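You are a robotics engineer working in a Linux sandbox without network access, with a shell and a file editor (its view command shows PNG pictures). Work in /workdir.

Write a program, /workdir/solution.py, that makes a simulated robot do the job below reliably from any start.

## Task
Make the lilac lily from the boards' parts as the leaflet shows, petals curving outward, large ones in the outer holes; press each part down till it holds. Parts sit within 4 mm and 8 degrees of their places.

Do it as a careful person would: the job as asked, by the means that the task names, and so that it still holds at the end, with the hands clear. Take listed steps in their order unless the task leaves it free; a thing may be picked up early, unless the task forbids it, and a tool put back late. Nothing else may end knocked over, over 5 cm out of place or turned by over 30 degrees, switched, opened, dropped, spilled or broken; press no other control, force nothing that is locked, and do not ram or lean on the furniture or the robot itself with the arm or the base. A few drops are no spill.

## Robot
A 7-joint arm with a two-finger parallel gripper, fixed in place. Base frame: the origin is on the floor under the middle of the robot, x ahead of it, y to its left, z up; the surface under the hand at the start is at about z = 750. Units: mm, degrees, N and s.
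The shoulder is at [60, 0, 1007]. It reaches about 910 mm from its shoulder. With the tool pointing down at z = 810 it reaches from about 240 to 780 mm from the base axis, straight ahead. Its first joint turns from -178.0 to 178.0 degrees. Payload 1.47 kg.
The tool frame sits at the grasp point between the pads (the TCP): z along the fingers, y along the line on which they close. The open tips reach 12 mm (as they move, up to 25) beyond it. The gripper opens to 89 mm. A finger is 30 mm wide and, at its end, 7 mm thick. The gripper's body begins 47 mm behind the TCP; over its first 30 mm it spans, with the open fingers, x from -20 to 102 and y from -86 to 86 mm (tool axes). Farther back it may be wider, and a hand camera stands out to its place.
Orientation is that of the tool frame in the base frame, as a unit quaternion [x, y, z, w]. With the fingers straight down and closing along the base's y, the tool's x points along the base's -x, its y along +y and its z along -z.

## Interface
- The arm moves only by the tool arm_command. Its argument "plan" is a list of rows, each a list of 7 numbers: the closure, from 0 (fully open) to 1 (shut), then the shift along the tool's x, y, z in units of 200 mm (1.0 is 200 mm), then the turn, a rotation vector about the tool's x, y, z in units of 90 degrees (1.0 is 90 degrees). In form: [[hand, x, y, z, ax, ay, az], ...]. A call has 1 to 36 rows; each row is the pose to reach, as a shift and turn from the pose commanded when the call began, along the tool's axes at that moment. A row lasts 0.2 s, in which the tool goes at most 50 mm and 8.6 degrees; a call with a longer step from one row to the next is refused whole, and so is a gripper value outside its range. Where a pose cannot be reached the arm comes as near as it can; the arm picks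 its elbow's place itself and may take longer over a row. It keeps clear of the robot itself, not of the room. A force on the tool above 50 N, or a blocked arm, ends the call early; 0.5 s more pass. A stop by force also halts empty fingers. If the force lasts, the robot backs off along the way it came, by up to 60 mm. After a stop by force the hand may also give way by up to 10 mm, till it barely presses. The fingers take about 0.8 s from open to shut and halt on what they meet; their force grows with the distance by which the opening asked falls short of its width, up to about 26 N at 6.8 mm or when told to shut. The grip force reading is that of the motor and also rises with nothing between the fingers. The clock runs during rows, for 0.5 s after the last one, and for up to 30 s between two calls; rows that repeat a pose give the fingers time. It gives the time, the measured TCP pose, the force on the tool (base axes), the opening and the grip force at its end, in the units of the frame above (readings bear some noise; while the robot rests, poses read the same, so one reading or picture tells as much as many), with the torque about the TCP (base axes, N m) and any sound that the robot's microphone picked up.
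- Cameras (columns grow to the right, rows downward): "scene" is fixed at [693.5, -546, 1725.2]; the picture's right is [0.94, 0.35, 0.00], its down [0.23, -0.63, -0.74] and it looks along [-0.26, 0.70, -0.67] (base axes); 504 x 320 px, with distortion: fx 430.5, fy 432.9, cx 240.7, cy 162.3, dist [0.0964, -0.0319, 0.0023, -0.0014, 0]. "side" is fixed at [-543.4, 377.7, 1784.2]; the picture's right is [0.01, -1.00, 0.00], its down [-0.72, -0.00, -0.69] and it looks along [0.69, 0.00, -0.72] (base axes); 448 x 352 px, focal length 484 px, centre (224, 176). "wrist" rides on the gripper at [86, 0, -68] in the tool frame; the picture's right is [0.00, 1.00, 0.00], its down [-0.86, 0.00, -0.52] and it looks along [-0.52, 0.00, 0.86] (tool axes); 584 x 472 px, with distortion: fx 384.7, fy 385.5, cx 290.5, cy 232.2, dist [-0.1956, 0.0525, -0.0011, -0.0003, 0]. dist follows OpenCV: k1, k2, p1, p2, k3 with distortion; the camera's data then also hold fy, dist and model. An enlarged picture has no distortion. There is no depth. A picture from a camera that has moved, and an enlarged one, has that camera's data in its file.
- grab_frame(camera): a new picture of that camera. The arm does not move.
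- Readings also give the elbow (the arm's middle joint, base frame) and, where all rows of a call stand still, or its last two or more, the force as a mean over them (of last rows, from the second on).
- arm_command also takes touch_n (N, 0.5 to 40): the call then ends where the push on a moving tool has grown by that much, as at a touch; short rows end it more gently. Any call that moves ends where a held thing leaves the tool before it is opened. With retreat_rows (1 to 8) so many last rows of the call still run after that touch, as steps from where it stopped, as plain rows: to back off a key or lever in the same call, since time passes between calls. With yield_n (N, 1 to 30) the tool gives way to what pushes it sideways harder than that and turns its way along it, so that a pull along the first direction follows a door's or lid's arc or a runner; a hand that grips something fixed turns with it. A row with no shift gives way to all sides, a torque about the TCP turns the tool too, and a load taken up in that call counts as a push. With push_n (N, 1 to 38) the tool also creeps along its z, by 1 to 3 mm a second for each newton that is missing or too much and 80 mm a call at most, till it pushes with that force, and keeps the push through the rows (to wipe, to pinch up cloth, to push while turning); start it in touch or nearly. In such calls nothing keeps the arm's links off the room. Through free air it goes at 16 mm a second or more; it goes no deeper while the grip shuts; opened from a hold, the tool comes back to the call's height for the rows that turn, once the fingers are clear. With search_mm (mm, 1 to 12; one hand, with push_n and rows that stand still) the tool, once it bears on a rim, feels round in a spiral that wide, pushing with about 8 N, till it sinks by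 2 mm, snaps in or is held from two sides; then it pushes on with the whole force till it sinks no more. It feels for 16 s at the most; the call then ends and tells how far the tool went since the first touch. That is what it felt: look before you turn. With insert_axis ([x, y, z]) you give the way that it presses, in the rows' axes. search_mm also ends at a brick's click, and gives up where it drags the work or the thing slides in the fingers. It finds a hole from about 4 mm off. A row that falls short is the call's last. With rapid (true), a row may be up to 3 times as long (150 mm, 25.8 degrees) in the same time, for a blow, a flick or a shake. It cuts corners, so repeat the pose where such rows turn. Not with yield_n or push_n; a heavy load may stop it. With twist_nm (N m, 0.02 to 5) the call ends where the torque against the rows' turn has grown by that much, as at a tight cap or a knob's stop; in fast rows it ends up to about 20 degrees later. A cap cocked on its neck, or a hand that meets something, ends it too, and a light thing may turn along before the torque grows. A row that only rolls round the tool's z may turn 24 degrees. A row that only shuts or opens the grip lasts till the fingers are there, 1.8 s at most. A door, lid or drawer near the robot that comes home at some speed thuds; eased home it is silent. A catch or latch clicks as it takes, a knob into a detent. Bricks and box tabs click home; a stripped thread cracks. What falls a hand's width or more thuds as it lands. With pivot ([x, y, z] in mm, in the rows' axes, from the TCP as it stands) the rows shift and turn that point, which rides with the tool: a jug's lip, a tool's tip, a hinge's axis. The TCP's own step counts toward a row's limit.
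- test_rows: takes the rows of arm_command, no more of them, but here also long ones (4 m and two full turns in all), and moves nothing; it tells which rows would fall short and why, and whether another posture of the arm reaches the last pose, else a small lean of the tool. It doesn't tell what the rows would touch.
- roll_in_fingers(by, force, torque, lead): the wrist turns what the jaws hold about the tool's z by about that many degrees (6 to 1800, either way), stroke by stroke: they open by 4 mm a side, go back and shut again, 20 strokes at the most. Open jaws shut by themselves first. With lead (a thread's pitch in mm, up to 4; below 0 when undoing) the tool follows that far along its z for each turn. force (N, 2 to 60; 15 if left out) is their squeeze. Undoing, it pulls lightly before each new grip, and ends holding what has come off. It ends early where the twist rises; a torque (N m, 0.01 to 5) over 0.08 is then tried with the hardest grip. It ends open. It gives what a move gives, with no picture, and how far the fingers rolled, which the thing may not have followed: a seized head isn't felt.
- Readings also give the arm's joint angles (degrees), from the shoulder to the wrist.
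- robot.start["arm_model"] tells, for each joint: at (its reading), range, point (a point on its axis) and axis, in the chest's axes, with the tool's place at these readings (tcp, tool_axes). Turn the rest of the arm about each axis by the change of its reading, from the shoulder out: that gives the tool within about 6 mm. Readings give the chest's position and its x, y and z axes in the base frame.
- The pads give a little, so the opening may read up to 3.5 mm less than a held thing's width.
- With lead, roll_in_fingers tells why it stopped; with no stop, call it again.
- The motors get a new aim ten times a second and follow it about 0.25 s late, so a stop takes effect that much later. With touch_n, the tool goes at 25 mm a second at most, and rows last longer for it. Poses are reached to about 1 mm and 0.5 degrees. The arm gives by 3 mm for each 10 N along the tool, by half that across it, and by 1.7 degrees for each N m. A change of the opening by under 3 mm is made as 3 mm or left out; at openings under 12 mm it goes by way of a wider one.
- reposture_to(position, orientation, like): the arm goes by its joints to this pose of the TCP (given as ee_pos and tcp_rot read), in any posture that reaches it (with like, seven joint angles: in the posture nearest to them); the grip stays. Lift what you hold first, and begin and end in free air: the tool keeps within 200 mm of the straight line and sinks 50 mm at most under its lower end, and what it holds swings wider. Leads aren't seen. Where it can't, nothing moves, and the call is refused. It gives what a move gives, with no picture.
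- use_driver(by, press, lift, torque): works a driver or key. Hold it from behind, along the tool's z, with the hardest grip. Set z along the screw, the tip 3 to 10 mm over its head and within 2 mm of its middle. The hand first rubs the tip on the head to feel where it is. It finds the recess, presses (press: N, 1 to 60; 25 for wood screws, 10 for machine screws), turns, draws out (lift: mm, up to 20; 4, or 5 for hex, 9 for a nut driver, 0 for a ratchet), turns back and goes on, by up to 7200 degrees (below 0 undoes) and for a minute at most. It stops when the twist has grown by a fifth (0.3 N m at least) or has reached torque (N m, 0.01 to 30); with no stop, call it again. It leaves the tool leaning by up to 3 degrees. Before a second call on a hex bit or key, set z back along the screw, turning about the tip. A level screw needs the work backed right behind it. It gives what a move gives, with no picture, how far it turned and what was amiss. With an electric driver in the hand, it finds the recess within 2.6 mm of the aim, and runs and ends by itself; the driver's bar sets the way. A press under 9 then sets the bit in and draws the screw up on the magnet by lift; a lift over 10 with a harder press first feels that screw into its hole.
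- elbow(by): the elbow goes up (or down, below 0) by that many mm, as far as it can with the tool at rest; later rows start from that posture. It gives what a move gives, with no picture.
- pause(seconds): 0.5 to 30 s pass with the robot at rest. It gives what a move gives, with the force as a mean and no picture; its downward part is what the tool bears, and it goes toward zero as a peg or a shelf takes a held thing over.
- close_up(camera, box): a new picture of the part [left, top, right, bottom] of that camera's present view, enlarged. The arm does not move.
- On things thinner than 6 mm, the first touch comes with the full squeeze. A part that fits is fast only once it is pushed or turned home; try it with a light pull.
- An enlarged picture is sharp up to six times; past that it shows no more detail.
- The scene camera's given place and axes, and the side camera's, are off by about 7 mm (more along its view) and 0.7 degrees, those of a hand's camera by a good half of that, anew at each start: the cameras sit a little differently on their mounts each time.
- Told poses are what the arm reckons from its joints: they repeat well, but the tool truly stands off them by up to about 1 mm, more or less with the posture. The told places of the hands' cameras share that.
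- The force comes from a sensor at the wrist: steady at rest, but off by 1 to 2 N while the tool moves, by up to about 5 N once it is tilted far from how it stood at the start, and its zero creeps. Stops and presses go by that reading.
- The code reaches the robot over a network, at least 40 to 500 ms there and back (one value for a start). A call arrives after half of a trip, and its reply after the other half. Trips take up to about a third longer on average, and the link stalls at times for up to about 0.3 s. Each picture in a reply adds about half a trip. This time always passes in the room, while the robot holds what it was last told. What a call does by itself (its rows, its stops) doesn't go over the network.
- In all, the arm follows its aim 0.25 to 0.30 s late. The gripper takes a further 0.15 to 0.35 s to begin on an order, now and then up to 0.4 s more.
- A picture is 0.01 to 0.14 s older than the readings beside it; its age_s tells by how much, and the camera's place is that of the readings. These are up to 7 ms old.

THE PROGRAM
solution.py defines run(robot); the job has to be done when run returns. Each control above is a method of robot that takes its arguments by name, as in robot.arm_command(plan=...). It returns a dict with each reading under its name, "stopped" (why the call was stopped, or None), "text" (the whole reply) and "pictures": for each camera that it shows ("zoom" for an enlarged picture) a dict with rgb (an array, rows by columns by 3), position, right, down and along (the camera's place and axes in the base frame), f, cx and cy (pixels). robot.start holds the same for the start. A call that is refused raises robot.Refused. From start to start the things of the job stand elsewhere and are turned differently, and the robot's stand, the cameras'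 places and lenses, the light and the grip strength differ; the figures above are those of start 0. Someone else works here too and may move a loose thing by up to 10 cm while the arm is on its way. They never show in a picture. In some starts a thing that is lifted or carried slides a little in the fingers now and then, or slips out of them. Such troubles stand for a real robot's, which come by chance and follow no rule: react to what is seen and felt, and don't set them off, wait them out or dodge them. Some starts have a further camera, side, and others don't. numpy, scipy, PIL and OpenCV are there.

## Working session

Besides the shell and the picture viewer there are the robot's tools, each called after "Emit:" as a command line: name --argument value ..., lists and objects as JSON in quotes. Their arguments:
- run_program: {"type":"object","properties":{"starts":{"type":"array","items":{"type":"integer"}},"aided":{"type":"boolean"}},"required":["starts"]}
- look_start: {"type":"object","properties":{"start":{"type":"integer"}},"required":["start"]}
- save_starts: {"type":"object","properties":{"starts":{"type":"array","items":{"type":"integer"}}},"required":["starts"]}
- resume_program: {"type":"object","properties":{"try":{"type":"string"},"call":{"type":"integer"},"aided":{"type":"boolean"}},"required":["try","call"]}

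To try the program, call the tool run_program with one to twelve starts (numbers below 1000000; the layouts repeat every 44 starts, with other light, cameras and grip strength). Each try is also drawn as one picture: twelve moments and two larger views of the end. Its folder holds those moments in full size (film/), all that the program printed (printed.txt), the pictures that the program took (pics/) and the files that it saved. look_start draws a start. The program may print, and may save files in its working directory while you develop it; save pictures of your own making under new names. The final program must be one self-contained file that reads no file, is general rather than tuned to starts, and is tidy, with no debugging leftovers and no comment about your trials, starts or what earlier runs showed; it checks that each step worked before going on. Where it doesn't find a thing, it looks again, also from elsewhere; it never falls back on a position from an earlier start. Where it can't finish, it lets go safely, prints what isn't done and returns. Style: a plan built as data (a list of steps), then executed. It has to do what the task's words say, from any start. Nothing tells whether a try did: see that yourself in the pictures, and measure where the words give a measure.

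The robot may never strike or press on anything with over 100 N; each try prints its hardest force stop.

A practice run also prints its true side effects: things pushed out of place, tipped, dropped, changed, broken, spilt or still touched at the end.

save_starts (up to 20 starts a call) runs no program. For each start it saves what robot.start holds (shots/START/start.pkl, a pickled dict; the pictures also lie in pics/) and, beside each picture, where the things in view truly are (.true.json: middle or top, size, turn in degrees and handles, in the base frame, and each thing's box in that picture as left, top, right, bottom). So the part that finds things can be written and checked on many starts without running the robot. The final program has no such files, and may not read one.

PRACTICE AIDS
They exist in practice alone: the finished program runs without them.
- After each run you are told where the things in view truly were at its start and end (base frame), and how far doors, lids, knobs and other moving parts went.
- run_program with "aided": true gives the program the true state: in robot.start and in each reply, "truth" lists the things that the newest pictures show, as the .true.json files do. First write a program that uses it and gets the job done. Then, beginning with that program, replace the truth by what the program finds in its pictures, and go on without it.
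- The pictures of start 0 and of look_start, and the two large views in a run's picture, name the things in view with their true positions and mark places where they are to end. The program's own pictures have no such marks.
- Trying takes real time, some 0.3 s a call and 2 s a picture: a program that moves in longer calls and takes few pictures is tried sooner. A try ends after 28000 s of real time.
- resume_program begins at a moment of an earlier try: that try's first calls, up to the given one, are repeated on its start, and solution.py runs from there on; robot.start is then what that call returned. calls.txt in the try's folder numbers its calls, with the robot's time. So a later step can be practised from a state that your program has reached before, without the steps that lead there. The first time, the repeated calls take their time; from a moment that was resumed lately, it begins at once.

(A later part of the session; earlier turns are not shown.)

```bash
cd /workdir && cat src/30_vision.py
```

```text
# ---------------------------------------------------------------- vision

HOLE_PATCH = np.array([(x, y, 0) for x, y in product(np.linspace(-5.5, 5.5, 15), repeat=2)
                       if np.hypot(x, y) < 5.7])


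class View:
    """An undistorted picture of a spot. `mount` is the correction of its camera's place."""

    def __init__(self, picture, mount, spot):
        self.rgb = cv2.GaussianBlur(picture["rgb"].astype(np.float32), (0, 0), 0.7)
        self.channels = cv2.split(self.rgb)
        self.size = np.array(self.rgb.shape[1::-1])
        self.focus, self.centre = picture["f"], np.array([picture["cx"], picture["cy"]]) - 0.5
        self.told, self.mount = camera_pose(picture), mount
        self.distance = length(spot - self.pose[:3, 3])
        self.scale = self.focus / self.distance
        self.masks, self.fields = {}, {}
        self.hidden, self.hides_held = np.zeros((2, *self.rgb.shape[:2]), np.uint8)

    def mark_hand(self, tool, corners):
        """Notes what the hand hides. Of a finger beyond a held part, only one face can hide that."""
        eye = apply(inverse(tool), self.pose[:3, 3])
        for box in corners.reshape(-1, 8, 3):
            beyond = (box[:, 1] > max(0, eye[1] - 5)).all() or (box[:, 1] < min(0, eye[1] + 5)).all()
            face = slice(4, 8) if eye[0] > 0 else slice(4)
            self.hidden |= self.paint(apply(tool, box), [slice(8)])
            self.hides_held |= self.paint(apply(tool, box), [face if beyond else slice(8)])

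    def mark_balls(self, balls):
        """Notes what is hidden by those balls that are in front of the spot."""
        for pixel, depth, ball in zip(*self.project(balls[:, :3]), balls):
            if ball[3] < depth and length(ball[:3] - self.pose[:3, 3]) < self.distance:
                for image in (self.hidden, self.hides_held):
                    cv2.circle(image, pixel.astype(int).tolist(), int(ball[3] * self.focus / depth), 1, -1)

    @property
    def pose(self):
        return self.told @ self.mount

    def project(self, points):
        """Pixels and depths of points of the base frame."""
        pose = self.pose
        seen = (points - pose[:3, 3]) @ pose[:3, :3]
        depth = np.maximum(seen[..., 2], 10)
        return seen[..., :2] / depth[..., None] * self.focus + self.centre, depth

    def read(self, image, pixels):
        column, row = np.moveaxis(np.round(pixels).astype(int).clip(0, self.size - 1), -1, 0)
        return image[row, column]

    def shows(self, pixels, blind=None):
        inside = ((pixels > 5) & (pixels < self.size - 6)).all(-1)
        return inside & (self.read(self.hidden if blind is None else blind, pixels) == 0)

    def paint(self, corners, pieces):
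        image = np.zeros(self.rgb.shape[:2], np.uint8)
        pixels = np.round(self.project(corners)[0] * 16).astype(np.int32)
        for piece in pieces:
            cv2.fillConvexPoly(image, cv2.convexHull(pixels[piece]), 1, 8, 4)
        return image

    def silhouette(self, thing):
        return self.paint(apply(thing.placing, thing.kind.shape.corners), thing.kind.shape.pieces)

    def mask(self, colour):
        if colour not in self.masks:
            self.masks[colour] = cv2.medianBlur(colour(self).astype(np.uint8), 3)
        return self.masks[colour]

    def field(self, colour):
        """The distance from each pixel to the colour, and its slopes."""
        if colour not in self.fields:
            mask = self.mask(colour)
            outside, inside = (cv2.distanceTransform(m, cv2.DIST_L2, 5).clip(0, 999)
                               for m in (1 - mask, mask))
            distance = cv2.GaussianBlur(outside - inside, (0, 0), 1)
            self.fields[colour] = np.dstack([distance, *np.gradient(distance)[::-1]])
        return self.fields[colour]

    def blind_to(self, thing, others, held):
        """Where the outline of a thing cannot be told from the fingers or from other things."""
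        blind = np.zeros_like(self.hidden)
        depth = self.project(thing.middle)[1]
        for other in others:
            hides = other.kind.freedom is LOOSE and self.project(other.middle)[1] < depth
            if other is not thing and (hides or other.kind.colour is thing.kind.colour):
                blind |= self.silhouette(other)
        blind = cv2.dilate(blind, None, iterations=int(1.5 * self.focus / depth) + 1)
        return blind | (self.hides_held if held else self.hidden)

    def edge_offsets(self, thing, blind, reach):
        """Outline pixels with their depths and normals, and how far outside them the edge is."""
        pixels, depths = self.project(apply(thing.placing, thing.kind.shape.corners))
        scale = self.focus / depths.mean()
        points, normals = [np.zeros((0, 2))], [np.zeros((0, 2))]
        for line in cv2.findContours(self.silhouette(thing), cv2.RETR_LIST, cv2.CHAIN_APPROX_NONE)[0]:
            if len(line) > 20:
                index = np.arange(0, len(line), int(np.clip(2 * scale, 2, 12)))
                near = line[(index + np.arange(-3, 4)[:, None]) % len(line), 0]
                points.append(near[2:5].mean(0))
                normals.append(unit((near[-1] - near[0])[:, ::-1] * [-1, 1]))
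        points, normals = np.vstack(points), np.vstack(normals)
        shown = self.shows(points, blind)
        points, normals = points[shown], normals[shown]
        if not len(points):
            return np.zeros((0, 6))
        span = int(min(reach * scale, 80)) + 6
        steps = np.arange(-span, span + 1)
        grid = (points[:, None] + normals[:, None] * steps[:, None]).astype(np.float32)
        inside = self.read(self.mask(thing.kind.colour), grid) > 0
        leaves = inside[:, 3:-5] & ~inside[:, 4:-4]
        nearest = np.where(leaves, abs(steps[4:-4] - 0.5), np.inf).argmin(1)[:, None]
        window = nearest + np.arange(1, 6)
        contrast = length(np.diff(cv2.remap(self.rgb, grid, None, cv2.INTER_LINEAR), axis=1))
        weight = np.take_along_axis(contrast, window, 1) ** 4 + 1e-9
        offsets = (weight * (steps[window] + 0.5)).sum(1) / weight.sum(1)
        return np.c_[points, depths[cKDTree(pixels).query(points)[1]], normals,
                     np.where(leaves.any(1), offsets, np.nan)]

    def hole_offsets(self, thing, blind):
        """The same for the dark middles of a thing's holes, along columns and along rows."""
        holes = thing.kind.shape.holes
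        pixels, depths = self.project(apply(thing.placing, holes))
        patches = self.project(apply(thing.placing, holes[:, None] + HOLE_PATCH))[0]
        shown = self.shows(patches, blind).all(1)
        if not shown.any() or between(thing.pose[:3, 2], self.pose[:3, 3] - thing.middle) > 62:
            return np.zeros((0, 6))
        light = cv2.remap(self.rgb, patches.astype(np.float32), None, cv2.INTER_LINEAR).sum(2) + 1
        dark = np.maximum(0, 0.65 - light / np.percentile(light, 85, axis=1)[:, None]) + 1e-9
        offsets = (dark[..., None] * patches).sum(1) / dark.sum(1)[:, None] - pixels
        offsets[dark.mean(1) < 0.03] = np.nan
        return np.vstack([np.c_[pixels, depths, 0 * pixels + way, offsets @ way][shown]
                          for way in np.eye(2)])

    def evidence(self, thing, blind, reach):
        """Points of a thing, which are on its outline, and which way, how far and how surely they are off."""
        edges, holes = self.edge_offsets(thing, blind, reach), self.hole_offsets(thing, blind)
        rows = np.vstack([edges, np.repeat(holes, 12 if thing.kind.freedom is FLAT else 2, 0)])
        rays, depths, normals = (rows[:, :2] - self.centre) / self.focus, rows[:, 2], rows[:, 3:5]
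        points = apply(self.pose, np.c_[rays, np.ones(len(rays))] * depths[:, None])
        ways = np.c_[normals, -(normals * rays).sum(1)] @ self.pose[:3, :3].T
        pixel = depths / self.focus
        return points, np.arange(len(rows)) < len(edges), ways, rows[:, 5] * pixel, 0.5 + 0.7 * pixel


def camera_pose(picture):
    axes = Rotation.from_matrix(np.c_[picture["right"], picture["down"], picture["along"]])
    return frame(axes.as_matrix(), picture["position"])


def leverage(pose, points, ways):
    """How far points go along their ways for each shift and turn in the frame of a pose."""
    return np.c_[ways @ pose[:3, :3], np.radians(np.cross(points - pose[:3, 3], ways)) @ pose[:3, :3]]


class Fit:
    """Moves things, as one body, until their outlines and holes match the views.

    For a held thing, `pads` is the frame in which it can shift and turn.
    """

    def __init__(self, things, views, others=(), freedom=None, pads=None):
        self.things, self.pads = things, pads
        self.sights = [(thing, view, view.blind_to(thing, others, held=pads is not None))
                       for thing in things for view in views]
        self.stiffness = 1 / (np.r_[freedom or things[0].kind.freedom, 0.08] + 1e-5) ** 2
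        self.motion = np.zeros(8)
        self.match = 0.0

    @property
    def pivot(self):
        return shift(self.things[0].middle) if self.pads is None else self.pads

    def equations(self, reach, mounts=()):
        """Normal equations in the body's shift, turn, squash and swell, and the mounts' shifts and turns."""
        matrix = np.diag(np.r_[self.stiffness, np.zeros(6 * len(mounts))])
        vector = np.r_[-self.stiffness * self.motion, np.zeros(6 * len(mounts))]
        matched, total, pivot = 0, 10, self.pivot
        for thing, view, blind in self.sights:
            points, on_outline, ways, offsets, noise = view.evidence(thing, blind, reach)
            offsets = np.nan_to_num(offsets, nan=1e6) - on_outline * self.motion[7]
            _, across, _, middle = thing.tool[:3].T
            slopes = np.column_stack([
                leverage(pivot, apply(inverse(thing.squash), points), ways @ thing.squash[:3, :3]),
                (ways @ across) * ((points - middle) @ across), on_outline,
                *(-leverage(view.pose, points, ways) * (mount is view.mount) for mount in mounts)])
            weights = 1 / (noise * (1 + (offsets / (0.4 * noise + 0.4 * reach)) ** 2)) ** 2
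            matrix += slopes.T * weights @ slopes
            vector += slopes.T * weights @ offsets
            matched, total = matched + (abs(offsets) < noise).sum(), total + len(offsets)
        self.match = matched / total
        return matrix, vector

    def step(self, motion):
        self.motion += motion
        change = self.pivot @ twist(motion) @ inverse(self.pivot)
        for thing in self.things:
            thing.pose = change @ thing.pose
            thing.scale = min(1, thing.scale * np.exp(motion[6]))

    def solve(self, reach=6):
        """Returns the share of the visible outline that matches."""
        for span in [*np.geomspace(reach, 1, int(4 + reach / 2)), 1]:
            matrix, vector = self.equations(span)
            self.step(np.linalg.solve(matrix[:8, :8], vector[:8]))
        return self.match


def best_fit(thing, poses, views, others, reach=6, **how):
    """Fits a thing from one pose after another till it matches well; keeps the best, returns its match."""
    best, others = (-1, thing), [other for other in others if other is not thing]
    for pose in poses:
        trial = Thing(thing.kind, pose, thing.tool, thing.scale)
        match = Fit([trial], views, others, **how).solve(reach)
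        if match > best[0] + 0.03:
            best = (match, trial)
        if match > thing.kind.likely + 0.25:
            break
    thing.pose, thing.scale = best[1].pose, best[1].scale
    return best[0]


def calibrate(cameras, things, views, reach):
    """Fits the cameras' mounts together with all the things, and corrects them in place."""
    fits, mounts = [Fit([thing], views, things) for thing in things], [c.mount for c in cameras]
    stiffness = 1 / np.concatenate([camera.doubt for camera in cameras]) ** 2
    for span in np.geomspace(reach, 1, 8):
        total, pull = np.diag(stiffness), -stiffness * np.concatenate([*map(untwist, mounts)])
        parts = []
        for fit in fits:
            matrix, vector = fit.equations(span, mounts)
            parts.append(np.linalg.solve(matrix[:8, :8], np.c_[matrix[:8, 8:], vector[:8]]))
            total += matrix[8:, 8:] - matrix[8:, :8] @ parts[-1][:, :-1]
            pull += vector[8:] - matrix[8:, :8] @ parts[-1][:, -1]
        motions = np.linalg.solve(total, pull)
        for mount, motion in zip(mounts, motions.reshape(-1, 6)):
            mount[:] = mount @ twist(motion)
        for fit, part in zip(fits, parts):
            fit.step(part[:, -1] - part[:, :-1] @ motions)


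def aim_roughly(mount, boards, views):
    """Turns a mount until the boards, and not their surroundings, cover the wood in its views."""
    views = [view for view in views if view.mount is mount]
    grid = np.array(list(product(range(-136, 137, 8), range(-92, 93, 8), [8])))
    points = np.array([apply(board.pose, grid) for board in boards])

    def cover(turn):
        mount[:] = turn
        return (coloured_share(views, wood, points)[0] @ board_pattern(*grid.T[:2])).sum()

    mount[:] = max((spin(0, a) @ spin(1, b) for a, b in product(np.arange(-2.6, 2.7, 0.2), repeat=2)),
                   key=cover)


def coloured_share(views, colour, points):
    """For each point, the share of the views showing it that see the colour there, and their number."""
    hits = count = 0
    for view in views:
        pixels = view.project(points)[0]
        shown = view.shows(pixels)
        hits, count = hits + shown * view.read(view.mask(colour), pixels), count + shown
    return hits / np.maximum(count, 1), count


def find_patch(views, colour, height, pattern, yaws, allowed):
    """The pose on the table at which a pattern (above 0: the colour, below 0: not it) fits best."""
    grid = np.stack(np.meshgrid(np.arange(-100.0, 1100, 4), np.arange(-900.0, 900, 4),
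                                [TABLE + height], indexing="ij"), -1)[:, :, 0]
    share, count = coloured_share(views, colour, grid)
    permitted = allowed(grid)
    local = grid[:101, :101] - grid[50, 50]
    best = (0, None)
    for yaw in yaws:
        weights = pattern(*np.moveaxis(apply(spin(2, -yaw), local)[..., :2], -1, 0))
        score = permitted
        for image, zone in ((share, weights > 0), ((count > 0) - share, weights < 0)):
            score = score * cv2.filter2D(image, -1, zone / zone.sum(), borderType=cv2.BORDER_CONSTANT)
        if score.max() > best[0]:
            spot = grid[np.unravel_index(score.argmax(), score.shape)] - height * Z
            best = (score.max(), shift(spot) @ spin(2, yaw))
    return best


def guesses(kind, views, turns, spots, keep):
    """Draws many poses into the kind's colour at once; returns the best distinct ones as things."""
    points = kind.shape.sample(36) - kind.shape.middle
    for softness in np.geomspace(12, 1.5, 20):
        arms = points @ turns.transpose(0, 2, 1)
        matrix, vector, cost = 0.5 * np.eye(6), 0, 0
        for view in views:
            pixels, depths = view.project(arms + spots[:, None])
            field, shown = view.read(view.field(kind.colour), pixels), view.shows(pixels)
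            misses = np.maximum(field[..., 0] * depths / view.focus, 0) * shown
            inward = -(field[..., 1:] * (pixels - view.centre)).sum(-1) / view.focus
            ways = np.dstack([field[..., 1:], inward]) @ view.pose[:3, :3].T
            slopes = np.dstack([ways, np.cross(arms, ways) / 30])
            weighted = slopes.transpose(0, 2, 1) * ((misses > 0) / (1 + (misses / softness) ** 2))[:, None]
            matrix, vector = matrix + weighted @ slopes, vector - weighted @ misses[..., None]
            cost = cost + (np.minimum(misses, 4) + 0.7 * ~shown).mean(1)
        motion = 1.3 * np.linalg.solve(matrix, vector)[..., 0]
        order = cost.argsort()[:max(60, int(0.92 * len(cost)))]
        spots = (spots + motion[:, :3])[order]
        turns = (Rotation.from_rotvec(motion[:, 3:] / 30).as_matrix() @ turns)[order]
    found = []
    for turn, spot in zip(turns, spots):
        thing = Thing(kind, frame(turn, spot) @ shift(-kind.shape.middle))
        if len(found) < keep and not any(alike(thing, other) for other in found):
            found.append(thing)
    return found


def alike(a, b):
    same_axis = between(a.pose[:3, 2], b.pose[:3, 2]) < 30
    return same_axis and cKDTree(a.skin).query(b.skin[::9])[0].max() < 10


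def recognise(kinds, views, spot, others):
    """The thing of one of these kinds that best explains what is at a spot, and its match."""
    best = (0, None)
    turns = Rotation.random(260, random_state=1).as_matrix()
    for kind in kinds:
        anchors = np.resize(kind.shape.sample(13) - kind.shape.middle, (260, 3, 1))
        for thing in guesses(kind, views, turns, spot - 0.5 * (turns @ anchors)[..., 0], 5):
            match = Fit([thing], views, others).solve()
            if kind is CALYX:
                match, thing = best_yaw(thing, views, others)
            if match > best[0] and supported(thing, others):
                best = (match, thing)
    return best


def supported(thing, others):
    height = thing.skin[:, 2].min() - TABLE
    gap = cKDTree(np.vstack([other.skin for other in others])).query(thing.skin)[0].min()
    return height > -6 and min(height, gap) < 6


def best_yaw(calyx, views, others):
    turned = [Thing(CALYX, calyx.pose @ spin(2, yaw)) for yaw in range(0, 120, 20)]
    return max(((Fit([thing], views, others).solve(2), thing) for thing in turned),
               key=lambda option: option[0])


def discover(wanted, views, centre, radius, known):
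    """Finds things of the wanted kinds, all of one colour, near a spot and apart from known ones."""
    wanted, found, colour, likely = list(wanted), [], wanted[0].colour, wanted[0].likely
    across = np.arange(-radius, radius, 4.0)
    cells = np.stack(np.meshgrid(centre[0] + across, centre[1] + across,
                                 np.arange(TABLE + 3, centre[2] + 110, 4)), -1).reshape(-1, 3)
    cells = cells[length((cells - centre)[:, :2]) < np.where(cells[:, 2] < TABLE + 130, radius, 90)]
    share, count = coloured_share(views, colour, cells)
    cells = cells[(share > 0.74) & (count >= max(2, 0.6 * len(views)))]

    def apart(points, thing, distance):
        return cKDTree(thing.skin).query(points, distance_upper_bound=distance + 1)[0] > distance

    for thing in known:
        if thing.kind.colour is colour:
            cells = cells[apart(cells, thing, 10)]
    untried, options = cells, []
    for _ in range(8 + 5 * len(wanted)):
        options.sort(key=lambda option: option[0])
        if options and options[-1][0] > likely + (0.27 if len(untried) > 6 else 0.05):
            thing = options.pop()[1]
            found.append(thing)
            wanted.remove(thing.kind)
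            untried = untried[apart(untried, thing, 10)]
            options = [(Fit([other], views, known + found).solve(3), other) for _, other in options
                       if other.kind in wanted and apart(other.skin, thing, 4).mean() > 0.7]
        elif wanted and len(untried) > 6:
            seeds = untried[::len(untried) // 500 + 1]
            seed = seeds[cKDTree(untried).query_ball_point(seeds, 22, return_length=True).argmax()]
            match, thing = recognise(dict.fromkeys(wanted), views, seed, known + found)
            untried = untried[length(untried - seed) > 22]
            if match > likely - 0.05 and all(apart(thing.skin, other, 3).mean() > 0.7
                                             for other in known + found if other.kind.colour is colour):
                options.append((match, thing))
                untried = untried[apart(untried, thing, 5)]
    return found
```

```bash
cd /workdir && cat src/40_arm.py src/50_bench.py
```

```text
# ---------------------------------------------------------------- free space

class Setback(Exception):
    """Something did not go as planned, and can be tried again."""


class Stuck(Exception):
    """There is no way to go on."""


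def hand_height(tool, opening):
    low, high, margin = hand_boxes(opening)
    up = tool[2, :3] * [1, -np.sign(tool[2, 1]), 1]
    return (tool[2, 3] + np.minimum(low * up, high * up).sum(1) - TABLE - 3 * margin).min()


class Space:
    """Tells how much room the hand, the arm and a carried part have among given points."""

    def __init__(self, points):
        self.points, self.columns = points, points.T.copy()
        self.tree = cKDTree(points)

    def hand_gap(self, tool, opening, sweep=0, closing=False):
        """With sweep, also on the way in along the tool's z; with closing, also between the pads."""
        low, high, margin = hand_boxes(opening)
        low[:, 2] -= sweep
        if closing:
            low[0, 1] = -high[0, 1]
        x, y, z = tool[:3, :3].T @ self.columns - (tool[:3, 3] @ tool[:3, :3])[:, None]
        y = abs(y)
        near = (z < 45) & (y < 115) & (abs(x) < np.where(z < -22, 140, 35))
        gaps = [np.maximum(low[:, k, None] - v[near], v[near] - high[:, k, None])
                for k, v in enumerate((x, y, z))]
        return (np.maximum(np.maximum(*gaps[:2]), gaps[2]) - margin[:, None]).min(initial=20)

    def hand_room(self, tool, opening, sweep=0, closing=False):
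        height = hand_height(tool, opening)
        return height if height < 0 else min(height, self.hand_gap(tool, opening, sweep, closing))

    def way_out(self, tool, opening):
        """How far the hand has to draw back to be clear."""
        return next((back for back in range(20, 110, 10) if self.hand_gap(
            tool @ shift(-back * Z), opening, closing=True) > 13), 110)

    def arm_room(self, q):
        tool, elbow, wrist = forward(q)
        centres = np.stack([tool[..., :3, 3] - back * tool[..., :3, 2] for back in (180, 245)]
                           + [wrist + t * (elbow - wrist) for t in np.linspace(0, 1, 6)], -2)
        reach = self.tree.query(centres, distance_upper_bound=120)[0]
        radii = np.r_[52, 55, 70, 60, 70, 80, 90, 90]
        return (np.minimum(reach, centres[..., 2] - TABLE - 15) - radii).min(-1)

    def part_gap(self, points):
        return self.tree.query(points, distance_upper_bound=40)[0].min(initial=40)

    def part_room(self, points):
        return min(self.part_gap(points), points[:, 2].min() - TABLE)

    def posture(self, tool, near, then=()):
        """Good joint angles for a pose, from which straight moves reach the poses that follow."""
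        options = postures(tool)
        if len(options):
            options = options[self.arm_room(options) > 12]
        cost = awkwardness(options) + 0.1 * abs(options - near).sum(1)
        for q in options[cost.argsort()[:9:4]]:
            end = q
            for goal in then:
                end = track(end, goal)
                if end is None or self.arm_room(end) < 5 or abs(end - q).max() > 60:
                    break
            else:
                return q
        return None

    def room_along(self, start, end, opening, load):
        q = np.linspace(start, end, int(abs(end - start).max() / 2.5) + 2)
        room = self.arm_room(q).min()
        for tool in forward(q)[0]:
            room = min(room, self.hand_room(tool, opening, closing=True))
            if load is not None:
                room = min(room, self.part_room(apply(tool, load)))
            if room < 0:
                break
        return room

    def route(self, start, end, opening, load):
        """Postures to go through, by the lowest way that has room."""
        wanted = np.clip(min(self.room_along(q, q, opening, load) for q in (start, end)) - 2, 1, 15)
        for level in (0, 170, 240, 310, 380, None):
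            first, last = (tucked(q) if level is None else raised(q, TABLE + level)
                           for q in (start, end))
            for via in ([[]] if level == 0 else [[first], [last], [first, last]]):
                way = [start, *via, end]
                if all(self.room_along(a, b, opening, load) > wanted for a, b in zip(way, way[1:])):
                    return way[1:]
        return None


def raised(q, height):
    """The posture with the tool at least that high, drawn in as far as the reach demands."""
    tool = forward(q)[0]
    for inward in (0, 50, 110, 180):
        step = max(0, height - tool[2, 3]) * Z - inward * unit(tool[:3, 3] * [1, 1, 0])
        found = track(q, shift(step) @ tool)
        if found is not None:
            return found
    return q


def tucked(q):
    return np.array([heading(forward(q)[0][:3, 3] - SHOULDER), 0, 0, 90, 0, 90, q[6]])


# ---------------------------------------------------------------- the arm

class Arm:
    """The robot's controls, in poses of the base frame."""

    def __init__(self, robot):
        self.robot = robot
        self.snaps = 0
        self.read(robot.start, np.eye(4))
        self.asked = self.opening

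    def read(self, reply, aim):
        self.reply = reply
        self.tool = frame(Rotation.from_quat(reply["tcp_rot"]).as_matrix(), reply["ee_pos"])
        arrived = length((aim - self.tool)[:3, 3]) < 2.5 and turn_between(aim, self.tool) < 1.5
        self.aim = aim if arrived and not reply.get("stopped") else self.tool
        self.joints = np.array(reply["joint angles"], float)
        self.force = np.array(reply["ft_force"], float)
        self.opening, self.squeeze = reply["gripper_width"], reply["gripper_force"]
        self.snaps += str(reply.get("heard")).count("snap") - str(reply.get("heard")).count("pop")

    def rows(self, motions, **options):
        closure = float(np.clip(1 - self.asked / OPEN, 0, 1))
        plan = [[closure, *(motion / [200, 200, 200, 90, 90, 90]).tolist()] for motion in motions]
        self.read(self.robot.arm_command(plan=plan, **options), self.aim @ twist(motions[-1]))
        return not self.reply["stopped"]

    def fingers(self, opening):
        if opening != self.asked:
            self.asked = opening
            self.rows(np.zeros((1, 6)))

    def move(self, goal, step=30, **options):
        """Goes straight to a pose, by so many mm a row; tells whether nothing stopped it."""
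        motion = untwist(inverse(self.aim) @ goal)
        count = int(min(36, max(length(motion[:3]) / step, length(motion[3:]) / 7.5) + 1))
        return self.rows(np.outer(np.arange(1, count + 1) / count, motion), **options)

    def move_by(self, offset, step=30, **options):
        return self.move(shift(offset) @ self.aim, step, **options)

    def press(self, force, unloaded, **options):
        """Presses down, then eases off; `unloaded` is the upward force that is read in free air."""
        self.rows(np.zeros((6, 6)), push_n=float(np.clip(force + unloaded, 1, 38)),
                  insert_axis=(-self.tool[2, :3]).tolist(), **options)
        for _ in range(4):
            if self.force[2] - unloaded > 4:
                self.move_by((self.force[2] - unloaded) / 3.2 * Z)
        self.aim = self.tool

    def swing(self, q, splits=2):
        """Goes by the joints, in halves where the whole way is too curved or is refused."""
        if abs(q - self.joints).max() < 0.5:
            return True
        tools = forward(np.linspace(self.joints, q, 15))[0]
        path, goal = tools[:, :3, 3], tools[-1]
        sag = min(path[0, 2], path[-1, 2]) - path[:, 2].min()
        bow = length(path - np.linspace(path[0], path[-1], 15)).max()
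        if sag < 35 and bow < 150:
            try:
                self.read(self.robot.reposture_to(
                    position=goal[:3, 3].tolist(), like=q.tolist(),
                    orientation=Rotation.from_matrix(goal[:3, :3]).as_quat().tolist()), goal)
                return not self.reply["stopped"]
            except self.robot.Refused:
                pass
        if not splits:
            return self.move(goal, 45)
        return self.swing((self.joints + q) / 2, splits - 1) and self.swing(q, splits - 1)


class Camera:
    """Takes views with one of the robot's cameras."""

    def __init__(self, arm, name):
        self.arm, self.name, self.lens = arm, name, arm.robot.start["pictures"][name]
        self.fixed = name != "wrist"
        self.mount = np.eye(4)
        self.doubt = np.array((8, 8, 15, 1, 1, 1) if self.fixed else (4, 4, 6, 0.5, 0.5, 0.5))

    def box_around(self, points):
        lens, size = self.lens, np.array(self.lens["rgb"].shape[1::-1])
        pose = camera_pose(lens) if self.fixed else self.arm.tool @ CAMERA
        seen = apply(inverse(pose @ self.mount), points)
        rays = (seen[:, :2] / np.maximum(seen[:, 2:], 1)).clip(-1, 1)
        bulge = np.polyval([*lens.get("dist", [0, 0])[1::-1], 1], length(rays) ** 2)
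        pixels = (rays * bulge[:, None] * lens["f"] + [lens["cx"], lens["cy"]]).clip(0, size)
        half = (np.ptp(pixels, axis=0) / 2 + (8 if self.fixed else 45)).clip(size / 12, size / 2)
        middle = ((pixels.min(0) + pixels.max(0)) / 2).clip(half, size - half)
        return np.r_[middle - half, middle + half].astype(int).tolist()

    def view(self, points, screens=np.zeros((0, 4))):
        """A view enlarged to the points; `screens` are balls that may stand in the way."""
        arm = self.arm
        reply = arm.robot.close_up(camera=self.name, box=self.box_around(points))
        view = View(reply["pictures"]["zoom"], self.mount, points.mean(0))
        if self.fixed:
            view.mark_hand(arm.tool, hand_corners(arm.opening))
            view.mark_balls(np.vstack([arm_balls(arm.joints), screens]))
        else:
            view.mark_hand(view.told @ inverse(CAMERA), hand_corners(arm.opening)[:, :4])
        return view


# ---------------------------------------------------------------- what is on the table

def board_pattern(x, y):
    return 2 * ((abs(x) < 120) & (abs(y) < 75)) - 1 * ((abs(x) < 140) & (abs(y) < 95))


def holder_pattern(x, y):
    return 2 * (np.hypot(x, y) < 55) - 1 * (np.hypot(x, y) < 75)


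def leaflet_pattern(x, y):
    return (y < 90) * (2 * ((abs(x) < 140 + 0.15 * y) & (y > 0)) - 1 * ((abs(x) < 175) & (y > -30)))


def within(centre, radius):
    return lambda points: length((points - centre)[..., :2]) < radius


def surroundings(point, radius):
    """Points that mark out a flat space around a point."""
    return np.vstack([point + spin(2, range(0, 360, 30))[:, :3, :3] @ [radius, 0, z] for z in (-20, 60)])


def viewpoints(point, distance, tool, views):
    """Tool poses that look at a point; those that are handy and unlike earlier views cost least."""
    bearing, elevation, roll = np.array(list(product(
        range(0, 360, 30), (82, 70, 58, 46, 34), range(0, 360, 30)))).T
    cameras = (shift(point) @ spin(2, bearing) @ spin(1, 270 - elevation) @ spin(2, roll)
               @ shift(-distance * Z))
    tools = cameras @ inverse(CAMERA)
    cost = between(tools[:, :3, 2], -Z) + 0.15 * turn_between(tools, tool)
    for view in views:
        cost += 4 * np.maximum(0, 48 - between(cameras[:, :3, 2], point - view.pose[:3, 3]))
    return zip(cost, tools)


def cheapest(options, judge, patience):
    """Judges (cost, ...) options, cheap ones first, until so many have passed; returns the best."""
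    passed = []
    for option in sorted(options, key=lambda option: option[0]):
        if len(passed) == patience or any(best.cost < option[0] + 3 for best in passed):
            break
        passed += filter(None, [judge(*option)])
    return min(passed, key=lambda best: best.cost, default=None)


Stance = namedtuple("Stance", "cost posture")


class Bench:
    """Keeps track of the things on the table, and takes the hand safely among them."""

    def __init__(self, robot, kinds):
        self.arm = Arm(robot)
        self.kinds = kinds
        self.wrist = Camera(self.arm, "wrist")
        self.fixed = [Camera(self.arm, name) for name in robot.start["pictures"] if name != "wrist"]
        self.things, self.flower = [], []
        self.held = self.lost_at = None
        self.leaflet = np.zeros((0, 3))
        tops = [camera.lens["position"] for camera in self.fixed]
        self.masts = np.vstack([np.linspace([*top[:2], TABLE], top, 60) for top in tops])

    def the(self, kind):
        return next(thing for thing in self.flower + self.things if thing.kind is kind)

    def loose_parts(self):
        return [thing for thing in self.things
                if thing.kind.freedom is LOOSE and thing not in self.flower]

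    def space(self, without=()):
        return Space(np.vstack([self.masts, self.leaflet]
                               + [thing.skin for thing in self.things if thing not in without]))

    def travel(self, q):
        """Goes to a posture; tells whether there was a way."""
        arm = self.arm
        load = apply(inverse(self.held.tool), self.held.skin[::5]) if self.held else None
        space = self.space()
        way = space.route(arm.joints, q, arm.opening, load)
        if not way and space.room_along(arm.joints, arm.joints, arm.opening, load) < 15:
            arm.move_by(50 * Z, 5, touch_n=6)
            way = space.route(arm.joints, q, arm.opening, load)
        if way and not all(arm.swing(posture) for posture in way):
            raise Setback("the arm was stopped on its way")
        return bool(way)

    def open_wide(self):
        """Takes empty fingers out of the camera's view as far as there is room."""
        arm, space = self.arm, self.space()
        for opening in (OPEN, 65, 45):
            if not self.held and arm.asked < opening - 5 and space.hand_room(arm.tool, opening) > 6:
                arm.fingers(opening)

    def views(self, points, cameras=None):
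        """Views of the points as the arm stands, by all cameras unless some are named."""
        screens = np.c_[self.leaflet, np.full(len(self.leaflet), 12)]
        views = [camera.view(points, screens) for camera in cameras or [self.wrist, *self.fixed]]
        if self.held:
            self.held.follow(self.arm.tool)
            for view in views:
                view.hidden |= cv2.dilate(view.silhouette(self.held), None,
                                          iterations=int(2 * view.scale) + 1)
        return views

    def look_at(self, point, distance, views=()):
        """The given views and, if the arm can take it, one more from another side."""
        arm, space = self.arm, self.space()

        def judge(cost, tool):
            if tool[2, 3] > TABLE + 150 and space.hand_room(tool, OPEN, closing=True) > 15:
                q = space.posture(tool, arm.joints)
                if q is not None and awkwardness(q) < 30:
                    return Stance(cost + 0.2 * abs(q - arm.joints).max(), q)

        stance = cheapest(viewpoints(point, distance, arm.tool, views), judge, 12)
        if stance and self.travel(stance.posture):
            self.open_wide()
            return [*views, *self.views(surroundings(point, distance), [self.wrist])]
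        return list(views)

    def overview(self, bearings):
        views = []
        for bearing in sorted(bearings, reverse=bool(heading(self.arm.tool[:3, 3]) > 15)):
            camera = spin(2, bearing) @ shift([450, 0, TABLE + 480]) @ spin(1, 170) @ spin(2, -90)
            q = self.space().posture(camera @ inverse(CAMERA), self.arm.joints)
            if q is not None and self.travel(q):
                views += self.views(surroundings(apply(camera, 480 * Z), 600), [self.wrist])
        return views

    def take_stock(self):
        """Finds the boards, the holder and the leaflet, then the parts around the boards."""
        views = []
        for bearings in ((-22, 12, 46), (-55, -5, 30, 75)):
            views += self.overview(bearings)
            if self.find_furniture(views):
                break
        else:
            raise Setback("the boards, the holder and the leaflet were not all found")
        boards = sorted(self.things[:2], key=lambda b: length(b.middle - self.arm.tool[:3, 3]))
        surveys = []
        for board, other in (boards, boards[::-1]):
            surveys.append(self.survey(board.middle, 400))
            views += surveys[-1] + self.views(np.vstack([other.skin, self.the(HOLDER).skin]), self.fixed)
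        for board, survey in zip(boards, surveys):
            self.find_again(board, survey[:-len(self.fixed)])
        calibrate([self.wrist], self.things, [v for v in views if v.mount is self.wrist.mount], 10)
        for camera in self.fixed:
            aim_roughly(camera.mount, boards, views)
        calibrate([self.wrist, *self.fixed], self.things, views, 10)
        for board, survey in zip(boards, surveys):
            for colour in (lilac,) if board.kind is PETAL_BOARD else (green, white):
                self.find_parts(colour, survey, board.middle, 270)
        calibrate([self.wrist, *self.fixed], self.things, views, 3)

    def find_furniture(self, views):
        """The petal board is to the left, the stem board to the right, the leaflet behind them."""
        in_reach, yaws = within(0, 850), range(0, 180, 4)
        score, first = find_patch(views, wood, 8, board_pattern, yaws, in_reach)
        if score < 0.3:
            return False
        score, second = find_patch(views, wood, 8, board_pattern, yaws, lambda points: (
            within(first[:3, 3], 650)(points) & ~within(first[:3, 3], 280)(points)
            & in_reach(points) & ~within(0, 300)(points)))
        if score < 0.3:
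            return False
        right, left = sorted([first, second], key=lambda pose: heading(pose[:3, 3]))
        row = shift((left + right)[:3, 3] / 2) @ spin(2, heading((right - left)[:3, 3]))
        score, holder = find_patch(views, pale, 16, holder_pattern, [0], within(row[:3, 3], 230))
        other_score, leaflet = find_patch(
            views, pale, 0, leaflet_pattern, heading(row[:3, 0]) + np.arange(-24, 25, 3),
            within(apply(row, 200 * Y), 220))
        if min(score, other_score) < 0.4:
            return False
        left, right = (pose @ spin(2, 180 * (pose[:3, 0] @ row[:3, 0] < 0)) for pose in (left, right))
        self.flower = [Thing(HOLDER, holder)]
        self.things = [Thing(PETAL_BOARD, left), Thing(STEM_BOARD, right), *self.flower]
        self.leaflet = apply(leaflet @ spin(0, -30), Shape().box((-152, -5, 0), (152, 10, 420), 12).skin)
        return True

    def survey(self, point, distance):
        """Three views from the wrist, then one from each fixed camera."""
        views = []
        for _ in range(3):
            views = self.look_at(point, distance, views)
        return views + self.views(surroundings(point, 0.6 * distance), self.fixed)

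    def group(self, thing):
        """The things that are fast to this one."""
        fast = [other for other in self.flower if other.kind is not LEAVES]
        return fast if thing in fast else [thing]

    def find_again(self, base, views):
        """Searches for a board, or for the holder with what it bears, around where it was."""
        moved = self.flower if base.kind is HOLDER else [base]
        if Fit(moved, views, self.things, SETTLED).solve(4) > 0.6:
            return
        height, pattern = (16, holder_pattern) if base.kind is HOLDER else (8, board_pattern)
        yaws = heading(base.pose[:3, 0]) + np.arange(-44, 45, 4)
        score, found = find_patch(views, base.kind.colour, height, pattern, yaws,
                                  within(base.middle, 130))
        turns = range(0, 360, 20) if len(moved) > 2 else [0]
        changes = [np.eye(4)] + [found @ spin(2, yaw) @ inverse(base.pose)
                                 for yaw in turns if score > 0.3]
        trials = [[Thing(thing.kind, change @ thing.pose) for thing in moved] for change in changes]
        others = [thing for thing in self.things if thing not in moved]
        matches = [Fit(trial, views, others + trial).solve(10) for trial in trials]
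        if max(matches) > base.kind.likely:
            for thing, copy in zip(moved, trials[np.argmax(matches)]):
                thing.pose = copy.pose

    def find_parts(self, colour, views, centre, radius):
        """Checks the known parts of a colour near a spot, and looks there for the missing ones."""
        for part in self.loose_parts():
            if part.kind.colour is colour and within(centre, radius)(part.middle):
                shown = coloured_share(views, colour, part.skin)[1] > 1
                if shown.mean() > 0.7 and Fit([part], views, self.things).solve() < part.kind.likely:
                    self.things.remove(part)
        stand = self.the(STEM_BOARD)
        for kind, hole in zip((STEM, STAMENS), stand.kind.shape.holes):
            part = Thing(kind, stand.pose @ shift([*hole[:2], 8]))
            if kind in self.missing(colour) and Fit([part], views, self.things).solve() > kind.likely:
                self.things.append(part)
        if self.missing(colour):
            self.things += discover(self.missing(colour), views, centre, radius, self.things)

    def missing(self, colour):
        kinds = [kind for kind in self.kinds if kind.colour is colour]
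        for thing in self.things:
            if thing.kind in kinds:
                kinds.remove(thing.kind)
        return kinds

    def look_again(self, colour, spot, distance=260):
        views = self.survey(spot, distance)
        if len(views) > 1:
            for base in self.things[:3]:
                if within(spot, 130)(base.skin).mean() > 0.3:
                    self.find_again(base, views)
            self.find_parts(colour, views, spot, 0.6 * distance)

    def locate(self, kind):
        """The loose parts of a kind. If none is known, searches ever farther afield."""
        home, other = self.the(PETAL_BOARD), self.the(STEM_BOARD)
        if kind.colour is not lilac:
            home, other = other, home
        spots = [] if self.lost_at is None else [self.lost_at]
        spots += [home.middle, self.the(HOLDER).middle,
                  *apply(home.pose, list(product((-150, 150), (110, -110), [0]))), other.middle]
        for spot in spots:
            if not any(part.kind is kind for part in self.loose_parts()):
                self.look_again(kind.colour, np.r_[spot[:2], TABLE + 20], 330)
        return [part for part in self.loose_parts() if part.kind is kind]
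```

```bash
cd /workdir && cat src/60_grips.py src/70_planner.py
```

```text
# ---------------------------------------------------------------- ways to hold the parts

# hold: the tool's pose in the part's frame. lead: the same from its foot, once it is squeezed.
# shut: the opening that is asked for. rolls: the fingers turn the part square to them as they close.
# serves: the most that it is good for.
Grip = namedtuple("Grip", "hold lead width shut rolls serves cost")
MOVE, STAND, HOME = range(3)
BLADES = {LARGE: LARGE_BLADE, SMALL: SMALL_BLADE}
FLATTEST = 0.48


def between_pads(points, tool, opening):
    """Those points, in the tool frame, that the pads would close on."""
    local = apply(inverse(tool), points)
    behind_tips = tip_depth(opening) - local[:, 2]
    return local[(abs(local[:, 0]) < 15) & (behind_tips > 0) & (behind_tips < 38)]


def grips_at(kind, site, leans, depths, shut=0.0, rolls=False, serves=HOME, cost=0):
    """Grips that close along a site's y, lean from its -z and reach beyond it by the depths."""
    grips = []
    for lean, depth, flip in product(leans, depths, (0, 180)):
        tool = site @ spin(1, 180 + lean) @ spin(2, flip) @ shift((depth - tip_depth(16)) * Z)
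        across = between_pads(kind.shape.skin, tool @ shift(rolls * (19 - depth) * Z), 16)[:, 1]
        width = np.ptp(across)
        hold = tool @ shift([0, across.min() + width / 2, tip_depth(16) - tip_depth(width)])
        lead = inverse(Thing(kind, np.eye(4), hold, FLATTEST).foot) @ hold
        grips.append(Grip(hold, lead, width, shut * width, rolls, serves,
                          cost + 1.5 * (max(depths) - depth)))
    return grips


def face_site(blade, station):
    spine, normal = blade_spine(blade)
    return shift(spine[station]) @ aligning(-Y, normal[station])


def edge_site(blade, station):
    return shift(apply(face_site(blade, station), -4 * Y)) @ spin(2, 90)


def both_ways(*angles):
    return sorted({sign * angle for angle in angles for sign in (1, -1)})


def round_grips(kind, height, leans, depths, **how):
    return [grip for yaw in range(0, 180, 15) for grip in grips_at(
        kind, shift(height * Z) @ spin(2, yaw), both_ways(*leans), depths, **how)]


def petal_grips(kind, edges, reach):
    """A petal is pressed home by its edges; the pads have to reach so far over its widest place."""
    blade, grips = BLADES[kind], []
    for station in (3, 4, 5, 6, 7, 9):
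        depths = [depth for depth in range(-6, 9, 2) if depth + blade.widths[station] > 7]
        grips += grips_at(kind, face_site(blade, station), both_ways(55, 65, 75, 90, 115), depths,
                          rolls=True, serves=STAND if station < 9 else MOVE, cost=4 * abs(station - 5))
    for station in edges:
        for grip in grips_at(kind, edge_site(blade, station), range(-150, 151, 15), (2, 5, 8, 11, 14)):
            x, _, z = apply(inverse(grip.hold), edge_site(blade, 7)[:3, 3])
            cover = min(tip_depth(grip.width) - z, 19 - abs(x))
            grips.append(grip._replace(serves=HOME if cover > reach else STAND,
                                       cost=2.5 * max(0, 12 - cover)))
    return grips


def leaf_grips():
    """The leaf pair is held lightly, as its bore closes in a firm grip."""
    grips = grips_at(LEAVES, shift(10 * Z), both_ways(0, 15, 30, 45, 150, 180), (-4, -1, 2, 5), shut=0.87)
    grips = [grip for grip in grips if grip.width < 15]
    for yaw in (90, -90):
        grips += grips_at(LEAVES, spin(2, yaw) @ face_site(LEAF_BLADE, 5), both_ways(70, 90),
                          (0, 3, 6, 9), shut=0.55, rolls=True, cost=20)
    return grips


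GRIP_MAKERS = {
    STEM: lambda: (round_grips(STEM, 122, (0, 15, 30), [12])
                   + round_grips(STEM, 67, (45, 55, 65), range(-4, 9, 2), cost=15)),
    LEAVES: leaf_grips,
    CALYX: lambda: round_grips(CALYX, 28, (0, 15, 30, 45, 60, 90, 135, 180), (5, 9)),
    LARGE: lambda: petal_grips(LARGE, (4, 6, 7, 8, 9), 9),
    SMALL: lambda: petal_grips(SMALL, (5, 7, 8, 9), -2),
    STAMENS: lambda: round_grips(STAMENS, 92, (0, 15, 30, 45, 55), range(-3, 13, 3))}


@lru_cache
def grips_of(kind):
    return GRIP_MAKERS[kind]()


# ---------------------------------------------------------------- choosing grips and seats

HOVER = 10      # the gap over a seat at which a part is lined up
LIFT = 60       # a part is lifted by this much before it is carried
APPROACH = 70   # the hand takes a last look from this far behind a grip
PLAY = 8        # the fingers open at least this much wider than a part


class Seat(namedtuple("Seat", "base spot turn depth final cost", defaults=[0, False, 0])):
    """A place for a part on a base; the part goes on or in by `depth`."""

    @property
    def pose(self):
        base = self.base.pose
        return shift(apply(base, self.spot)) @ spin(2, heading(base[:3, 0])) @ self.turn


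Pick = namedtuple("Pick", "cost part grip opening posture seat")
Placing = namedtuple("Placing", "cost seat posture")

# Which way may be up, in a part's own frame, when it is set on the table; the handiest ways first.
# From the last of them, petals and leaves tip over onto their sides.
PETAL_RESTS = [[(1, -0.45, 0.3), (-1, -0.45, 0.3), (0, -1, 0.6)],
               [(side * x, y, z) for side in (1, -1)
                for x, y, z in ((1, 0.3, -0.1), (0.8, 0.4, 0.5), (0.5, 0.3, 0.8))]]
RESTS = {LARGE: PETAL_RESTS, SMALL: PETAL_RESTS, CALYX: [[Z], [X, Y, -X, -Y]],
         LEAVES: [[Z], [(0, 1, 0.25), (0, -1, 0.25)], [(1, 0, 0.1), (-1, 0, 0.1)]]}


def pick_pose(part, grip):
    """Where the tool goes for a grip, and how wide the part is between the fingers there."""
    tool, skin = part.pose @ grip.hold, part.skin
    if grip.rolls:
        pinched = apply(tool, between_pads(skin, tool, grip.width))
        roll = untwist(aligning(tool[:3, 1], tool[:3, 1] * [1, 1, 0]))
        tool = about(pinched[pinched[:, 2].argmin()], twist(roll / max(1, length(roll) / 50))) @ tool
    local = apply(inverse(tool), skin)
    across = np.r_[0, local[(abs(local[:, 0]) < 17) & (local[:, 2] < tip_depth(16) + 2), 1]]
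    return tool @ shift((across.min() + across.max()) / 2 * Y), min(np.ptp(across), OPEN - PLAY)


def release_opening(grip):
    return grip.width + (3 if grip.rolls else 1) * PLAY


class Planner:
    """Finds a grip on a part and a seat for it that the arm has room and reach for."""

    def __init__(self, bench, step, part):
        self.bench, self.step, self.part = bench, step, part
        self.space = bench.space([part])
        self.homeless, self.trials = set(), 0
        self.own = Space(part.kind.shape.skin)

    def destinations(self, up):
        """Lists of seats, best first, for a part that lay with `up` on top."""
        yield self.final_seats()
        yield [] if self.part.kind in (LEAVES, CALYX) else self.stands()
        handier = True
        for ups in RESTS.get(self.part.kind, []):
            handier = handier and between(np.array(ups), up).min() > 45
            yield sum(map(self.free_spots, ups), []) if handier else []
        yield self.free_spots(up)

    def final_seats(self):
        step, bench = self.step, self.bench
        base = bench.the(step.base)
        offset = heading(bench.the(step.facing).pose[:3, 0]) - heading(base.pose[:3, 0])
        seats = [Seat(base, spot, spin(2, offset + yaw), step.depth, True) for spot, yaw in step.places]
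        taken = [thing.pose[:3, 3] for thing in bench.things
                 if thing.kind is step.part and thing is not self.part]
        return [seat for seat in seats if all(length(seat.pose[:3, 3] - at) > 12 for at in taken)]

    def stands(self):
        """The free holes of the boards."""
        seats, skin = [], self.own.points[::5]
        for base in map(self.bench.the, (STEM_BOARD, PETAL_BOARD)):
            around = self.bench.space([self.part, base])
            holes = [Seat(base, hole - 15 * Z, spin(2, yaw), 16.5)
                     for hole in base.kind.shape.holes for yaw in range(0, 360, 20)]
            seats += [seat for seat in holes if around.part_gap(apply(seat.pose, skin)) > 8]
        return seats

    def free_spots(self, up):
        """Spots on the bare table, beside and between the boards."""
        base, turn = self.bench.the(PETAL_BOARD), aligning(up, Z) @ shift(-self.part.kind.shape.middle)
        turn = shift(-apply(turn, self.own.points)[:, 2].min() * Z) @ turn
        spots = np.array(list(product(range(-90, 480, 30), range(10, 190, 30), [0])))
        places = apply(base.pose, spots)
        cost = 0.1 * abs(length(places[:, :2]) - 520) - self.space.tree.query(places)[0].clip(0, 80)
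        return [Seat(base, spot + drop * Z, spin(2, yaw) @ turn, cost=drop)
                for spot in spots[cost.argsort()[:4:3]] for drop in (1, 12, 25)
                for yaw in range(0, 360, 45)]

    def best_pick(self, seats, part, avoid=(), patience=4, budget=200):
        """The best grip on the part for these seats, if possible unlike those to avoid."""
        ups = np.unique(np.round([seat.turn[2, :3] for seat in seats], 3), axis=0)
        grips = [grip for grip in grips_of(part.kind) if self.suits(grip, seats[0])]
        holds, rolls = np.array([grip.hold for grip in grips]), [grip.rolls for grip in grips]
        tools = part.pose @ holds
        first, slant = between(tools[:, :3, 2], -Z), abs(tools[:, 2, 1])
        last = between(holds[:, None, :3, 2], -ups).min(1)
        hides_foot = (holds[:, :3, 0] * holds[:, :3, 3]).sum(1) > 5
        costs = ([grip.cost for grip in grips] + 0.15 * first + (first - 48).clip(0) + 0.3 * last
                 + (last - 60).clip(0) + 25 * slant ** 2 + 25 * hides_foot * bool(seats[0].depth)
                 + 25 * sum(turn_between(holds, other.hold) < 12 for other in avoid))
        usable = (first < 65) & (last < 100) & (rolls | (slant < 0.7)) & (costs < budget)
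        self.trials = 0
        return cheapest([(costs[k], grips[k]) for k in np.flatnonzero(usable)],
                        lambda cost, grip: self.pick(cost, grip, part, seats), patience)

    def suits(self, grip, seat):
        return grip.serves >= (HOME if seat.final else STAND if seat.depth else MOVE)

    def pick(self, cost, grip, part, seats):
        if id(grip) in self.homeless if seats[0].final else self.trials > 600:
            return None
        space, (tool, width) = self.space, pick_pose(part, grip)
        opening, shut, joints = width + PLAY, 0.7 * grip.width, self.bench.arm.joints
        if min(hand_height(tool, opening), hand_height(tool, shut)) < 1.5:
            return None
        room = space.hand_gap(tool, opening, APPROACH, closing=True)
        if (room < 1.5 or space.hand_gap(tool, shut) < 1.5
                or self.own.hand_gap(inverse(part.pose) @ tool, opening) < 1.5):
            return None
        posture = space.posture(tool @ shift(-APPROACH * Z), joints, [tool, shift(LIFT * Z) @ tool])
        if posture is None:
            return None
        placing = self.best_placing(seats, grip, posture, 2)
        if not placing:
            self.homeless.update([id(grip)] * seats[0].final)
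            return None
        cost += (2 * max(0, 4 - room) + 0.3 * awkwardness(posture) + 0.02 * abs(posture - joints).max()
                 + placing.cost)
        wider = min(OPEN, opening + 6)
        has_room = space.hand_gap(tool, wider, APPROACH) >= min(room, 4) and hand_height(tool, wider) > 1
        return Pick(cost, part, grip, wider if has_room else opening, posture, placing.seat)

    def best_placing(self, seats, grip, posture, patience=6):
        options, start = [], forward(posture)[0]
        for seat in seats:
            tool = seat.pose @ grip.lead
            backward = -tool[:2, 2] @ unit(tool[:2, 3])
            if self.suits(grip, seat) and (seat.depth or abs(tool[2, 1]) < 0.85):
                options.append((15 * max(0, backward + 0.3) + 0.02 * turn_between(tool, start)
                                + 0.005 * length((tool - start)[:3, 3]) + seat.cost, seat, tool))
        return cheapest(options, lambda *option: self.placing(*option, grip, posture), patience)

    def placing(self, cost, seat, tool, grip, near):
        space, opening, hover = self.space, release_opening(grip), shift((seat.depth + HOVER) * Z)
        if hand_height(tool, opening) < 1.5 or not len(postures(hover @ tool)):
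            return None
        self.trials += 1
        room = space.hand_gap(tool, opening, APPROACH)
        if (room < 1.5 or space.hand_gap(hover @ tool, grip.width) < 1.5
                or space.posture(hover @ tool, near, [tool]) is None):
            return None
        back = max(space.way_out(tool, opening), self.own.way_out(grip.lead, opening))
        skin, inward = apply(hover @ seat.pose, self.own.points[::4]), -unit(tool[:3, 3] * [1, 1, 0])
        for entry in (20 * Z, 45 * Z, 20 * Z + 60 * inward, 20 * Z + 70 * seat.pose[:3, 1],
                      75 * Z + 60 * inward, 80 * Z):
            way = np.linspace(0.2, 1, 9)[:, None, None] * entry + skin
            start = shift(entry) @ hover @ tool
            if (space.part_room(way[-1]) > 15 and space.hand_room(start, grip.width) > 15
                    and space.part_room(way.reshape(-1, 3)) > 2):
                posture = space.posture(start, near, [hover @ tool, tool, tool @ shift(-back * Z)])
                if posture is not None:
                    return Placing(cost + 4 * max(0, 6 - room) + 0.3 * awkwardness(posture)
                                   + 0.02 * abs(posture - near).max(), seat, posture)
        return None
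```

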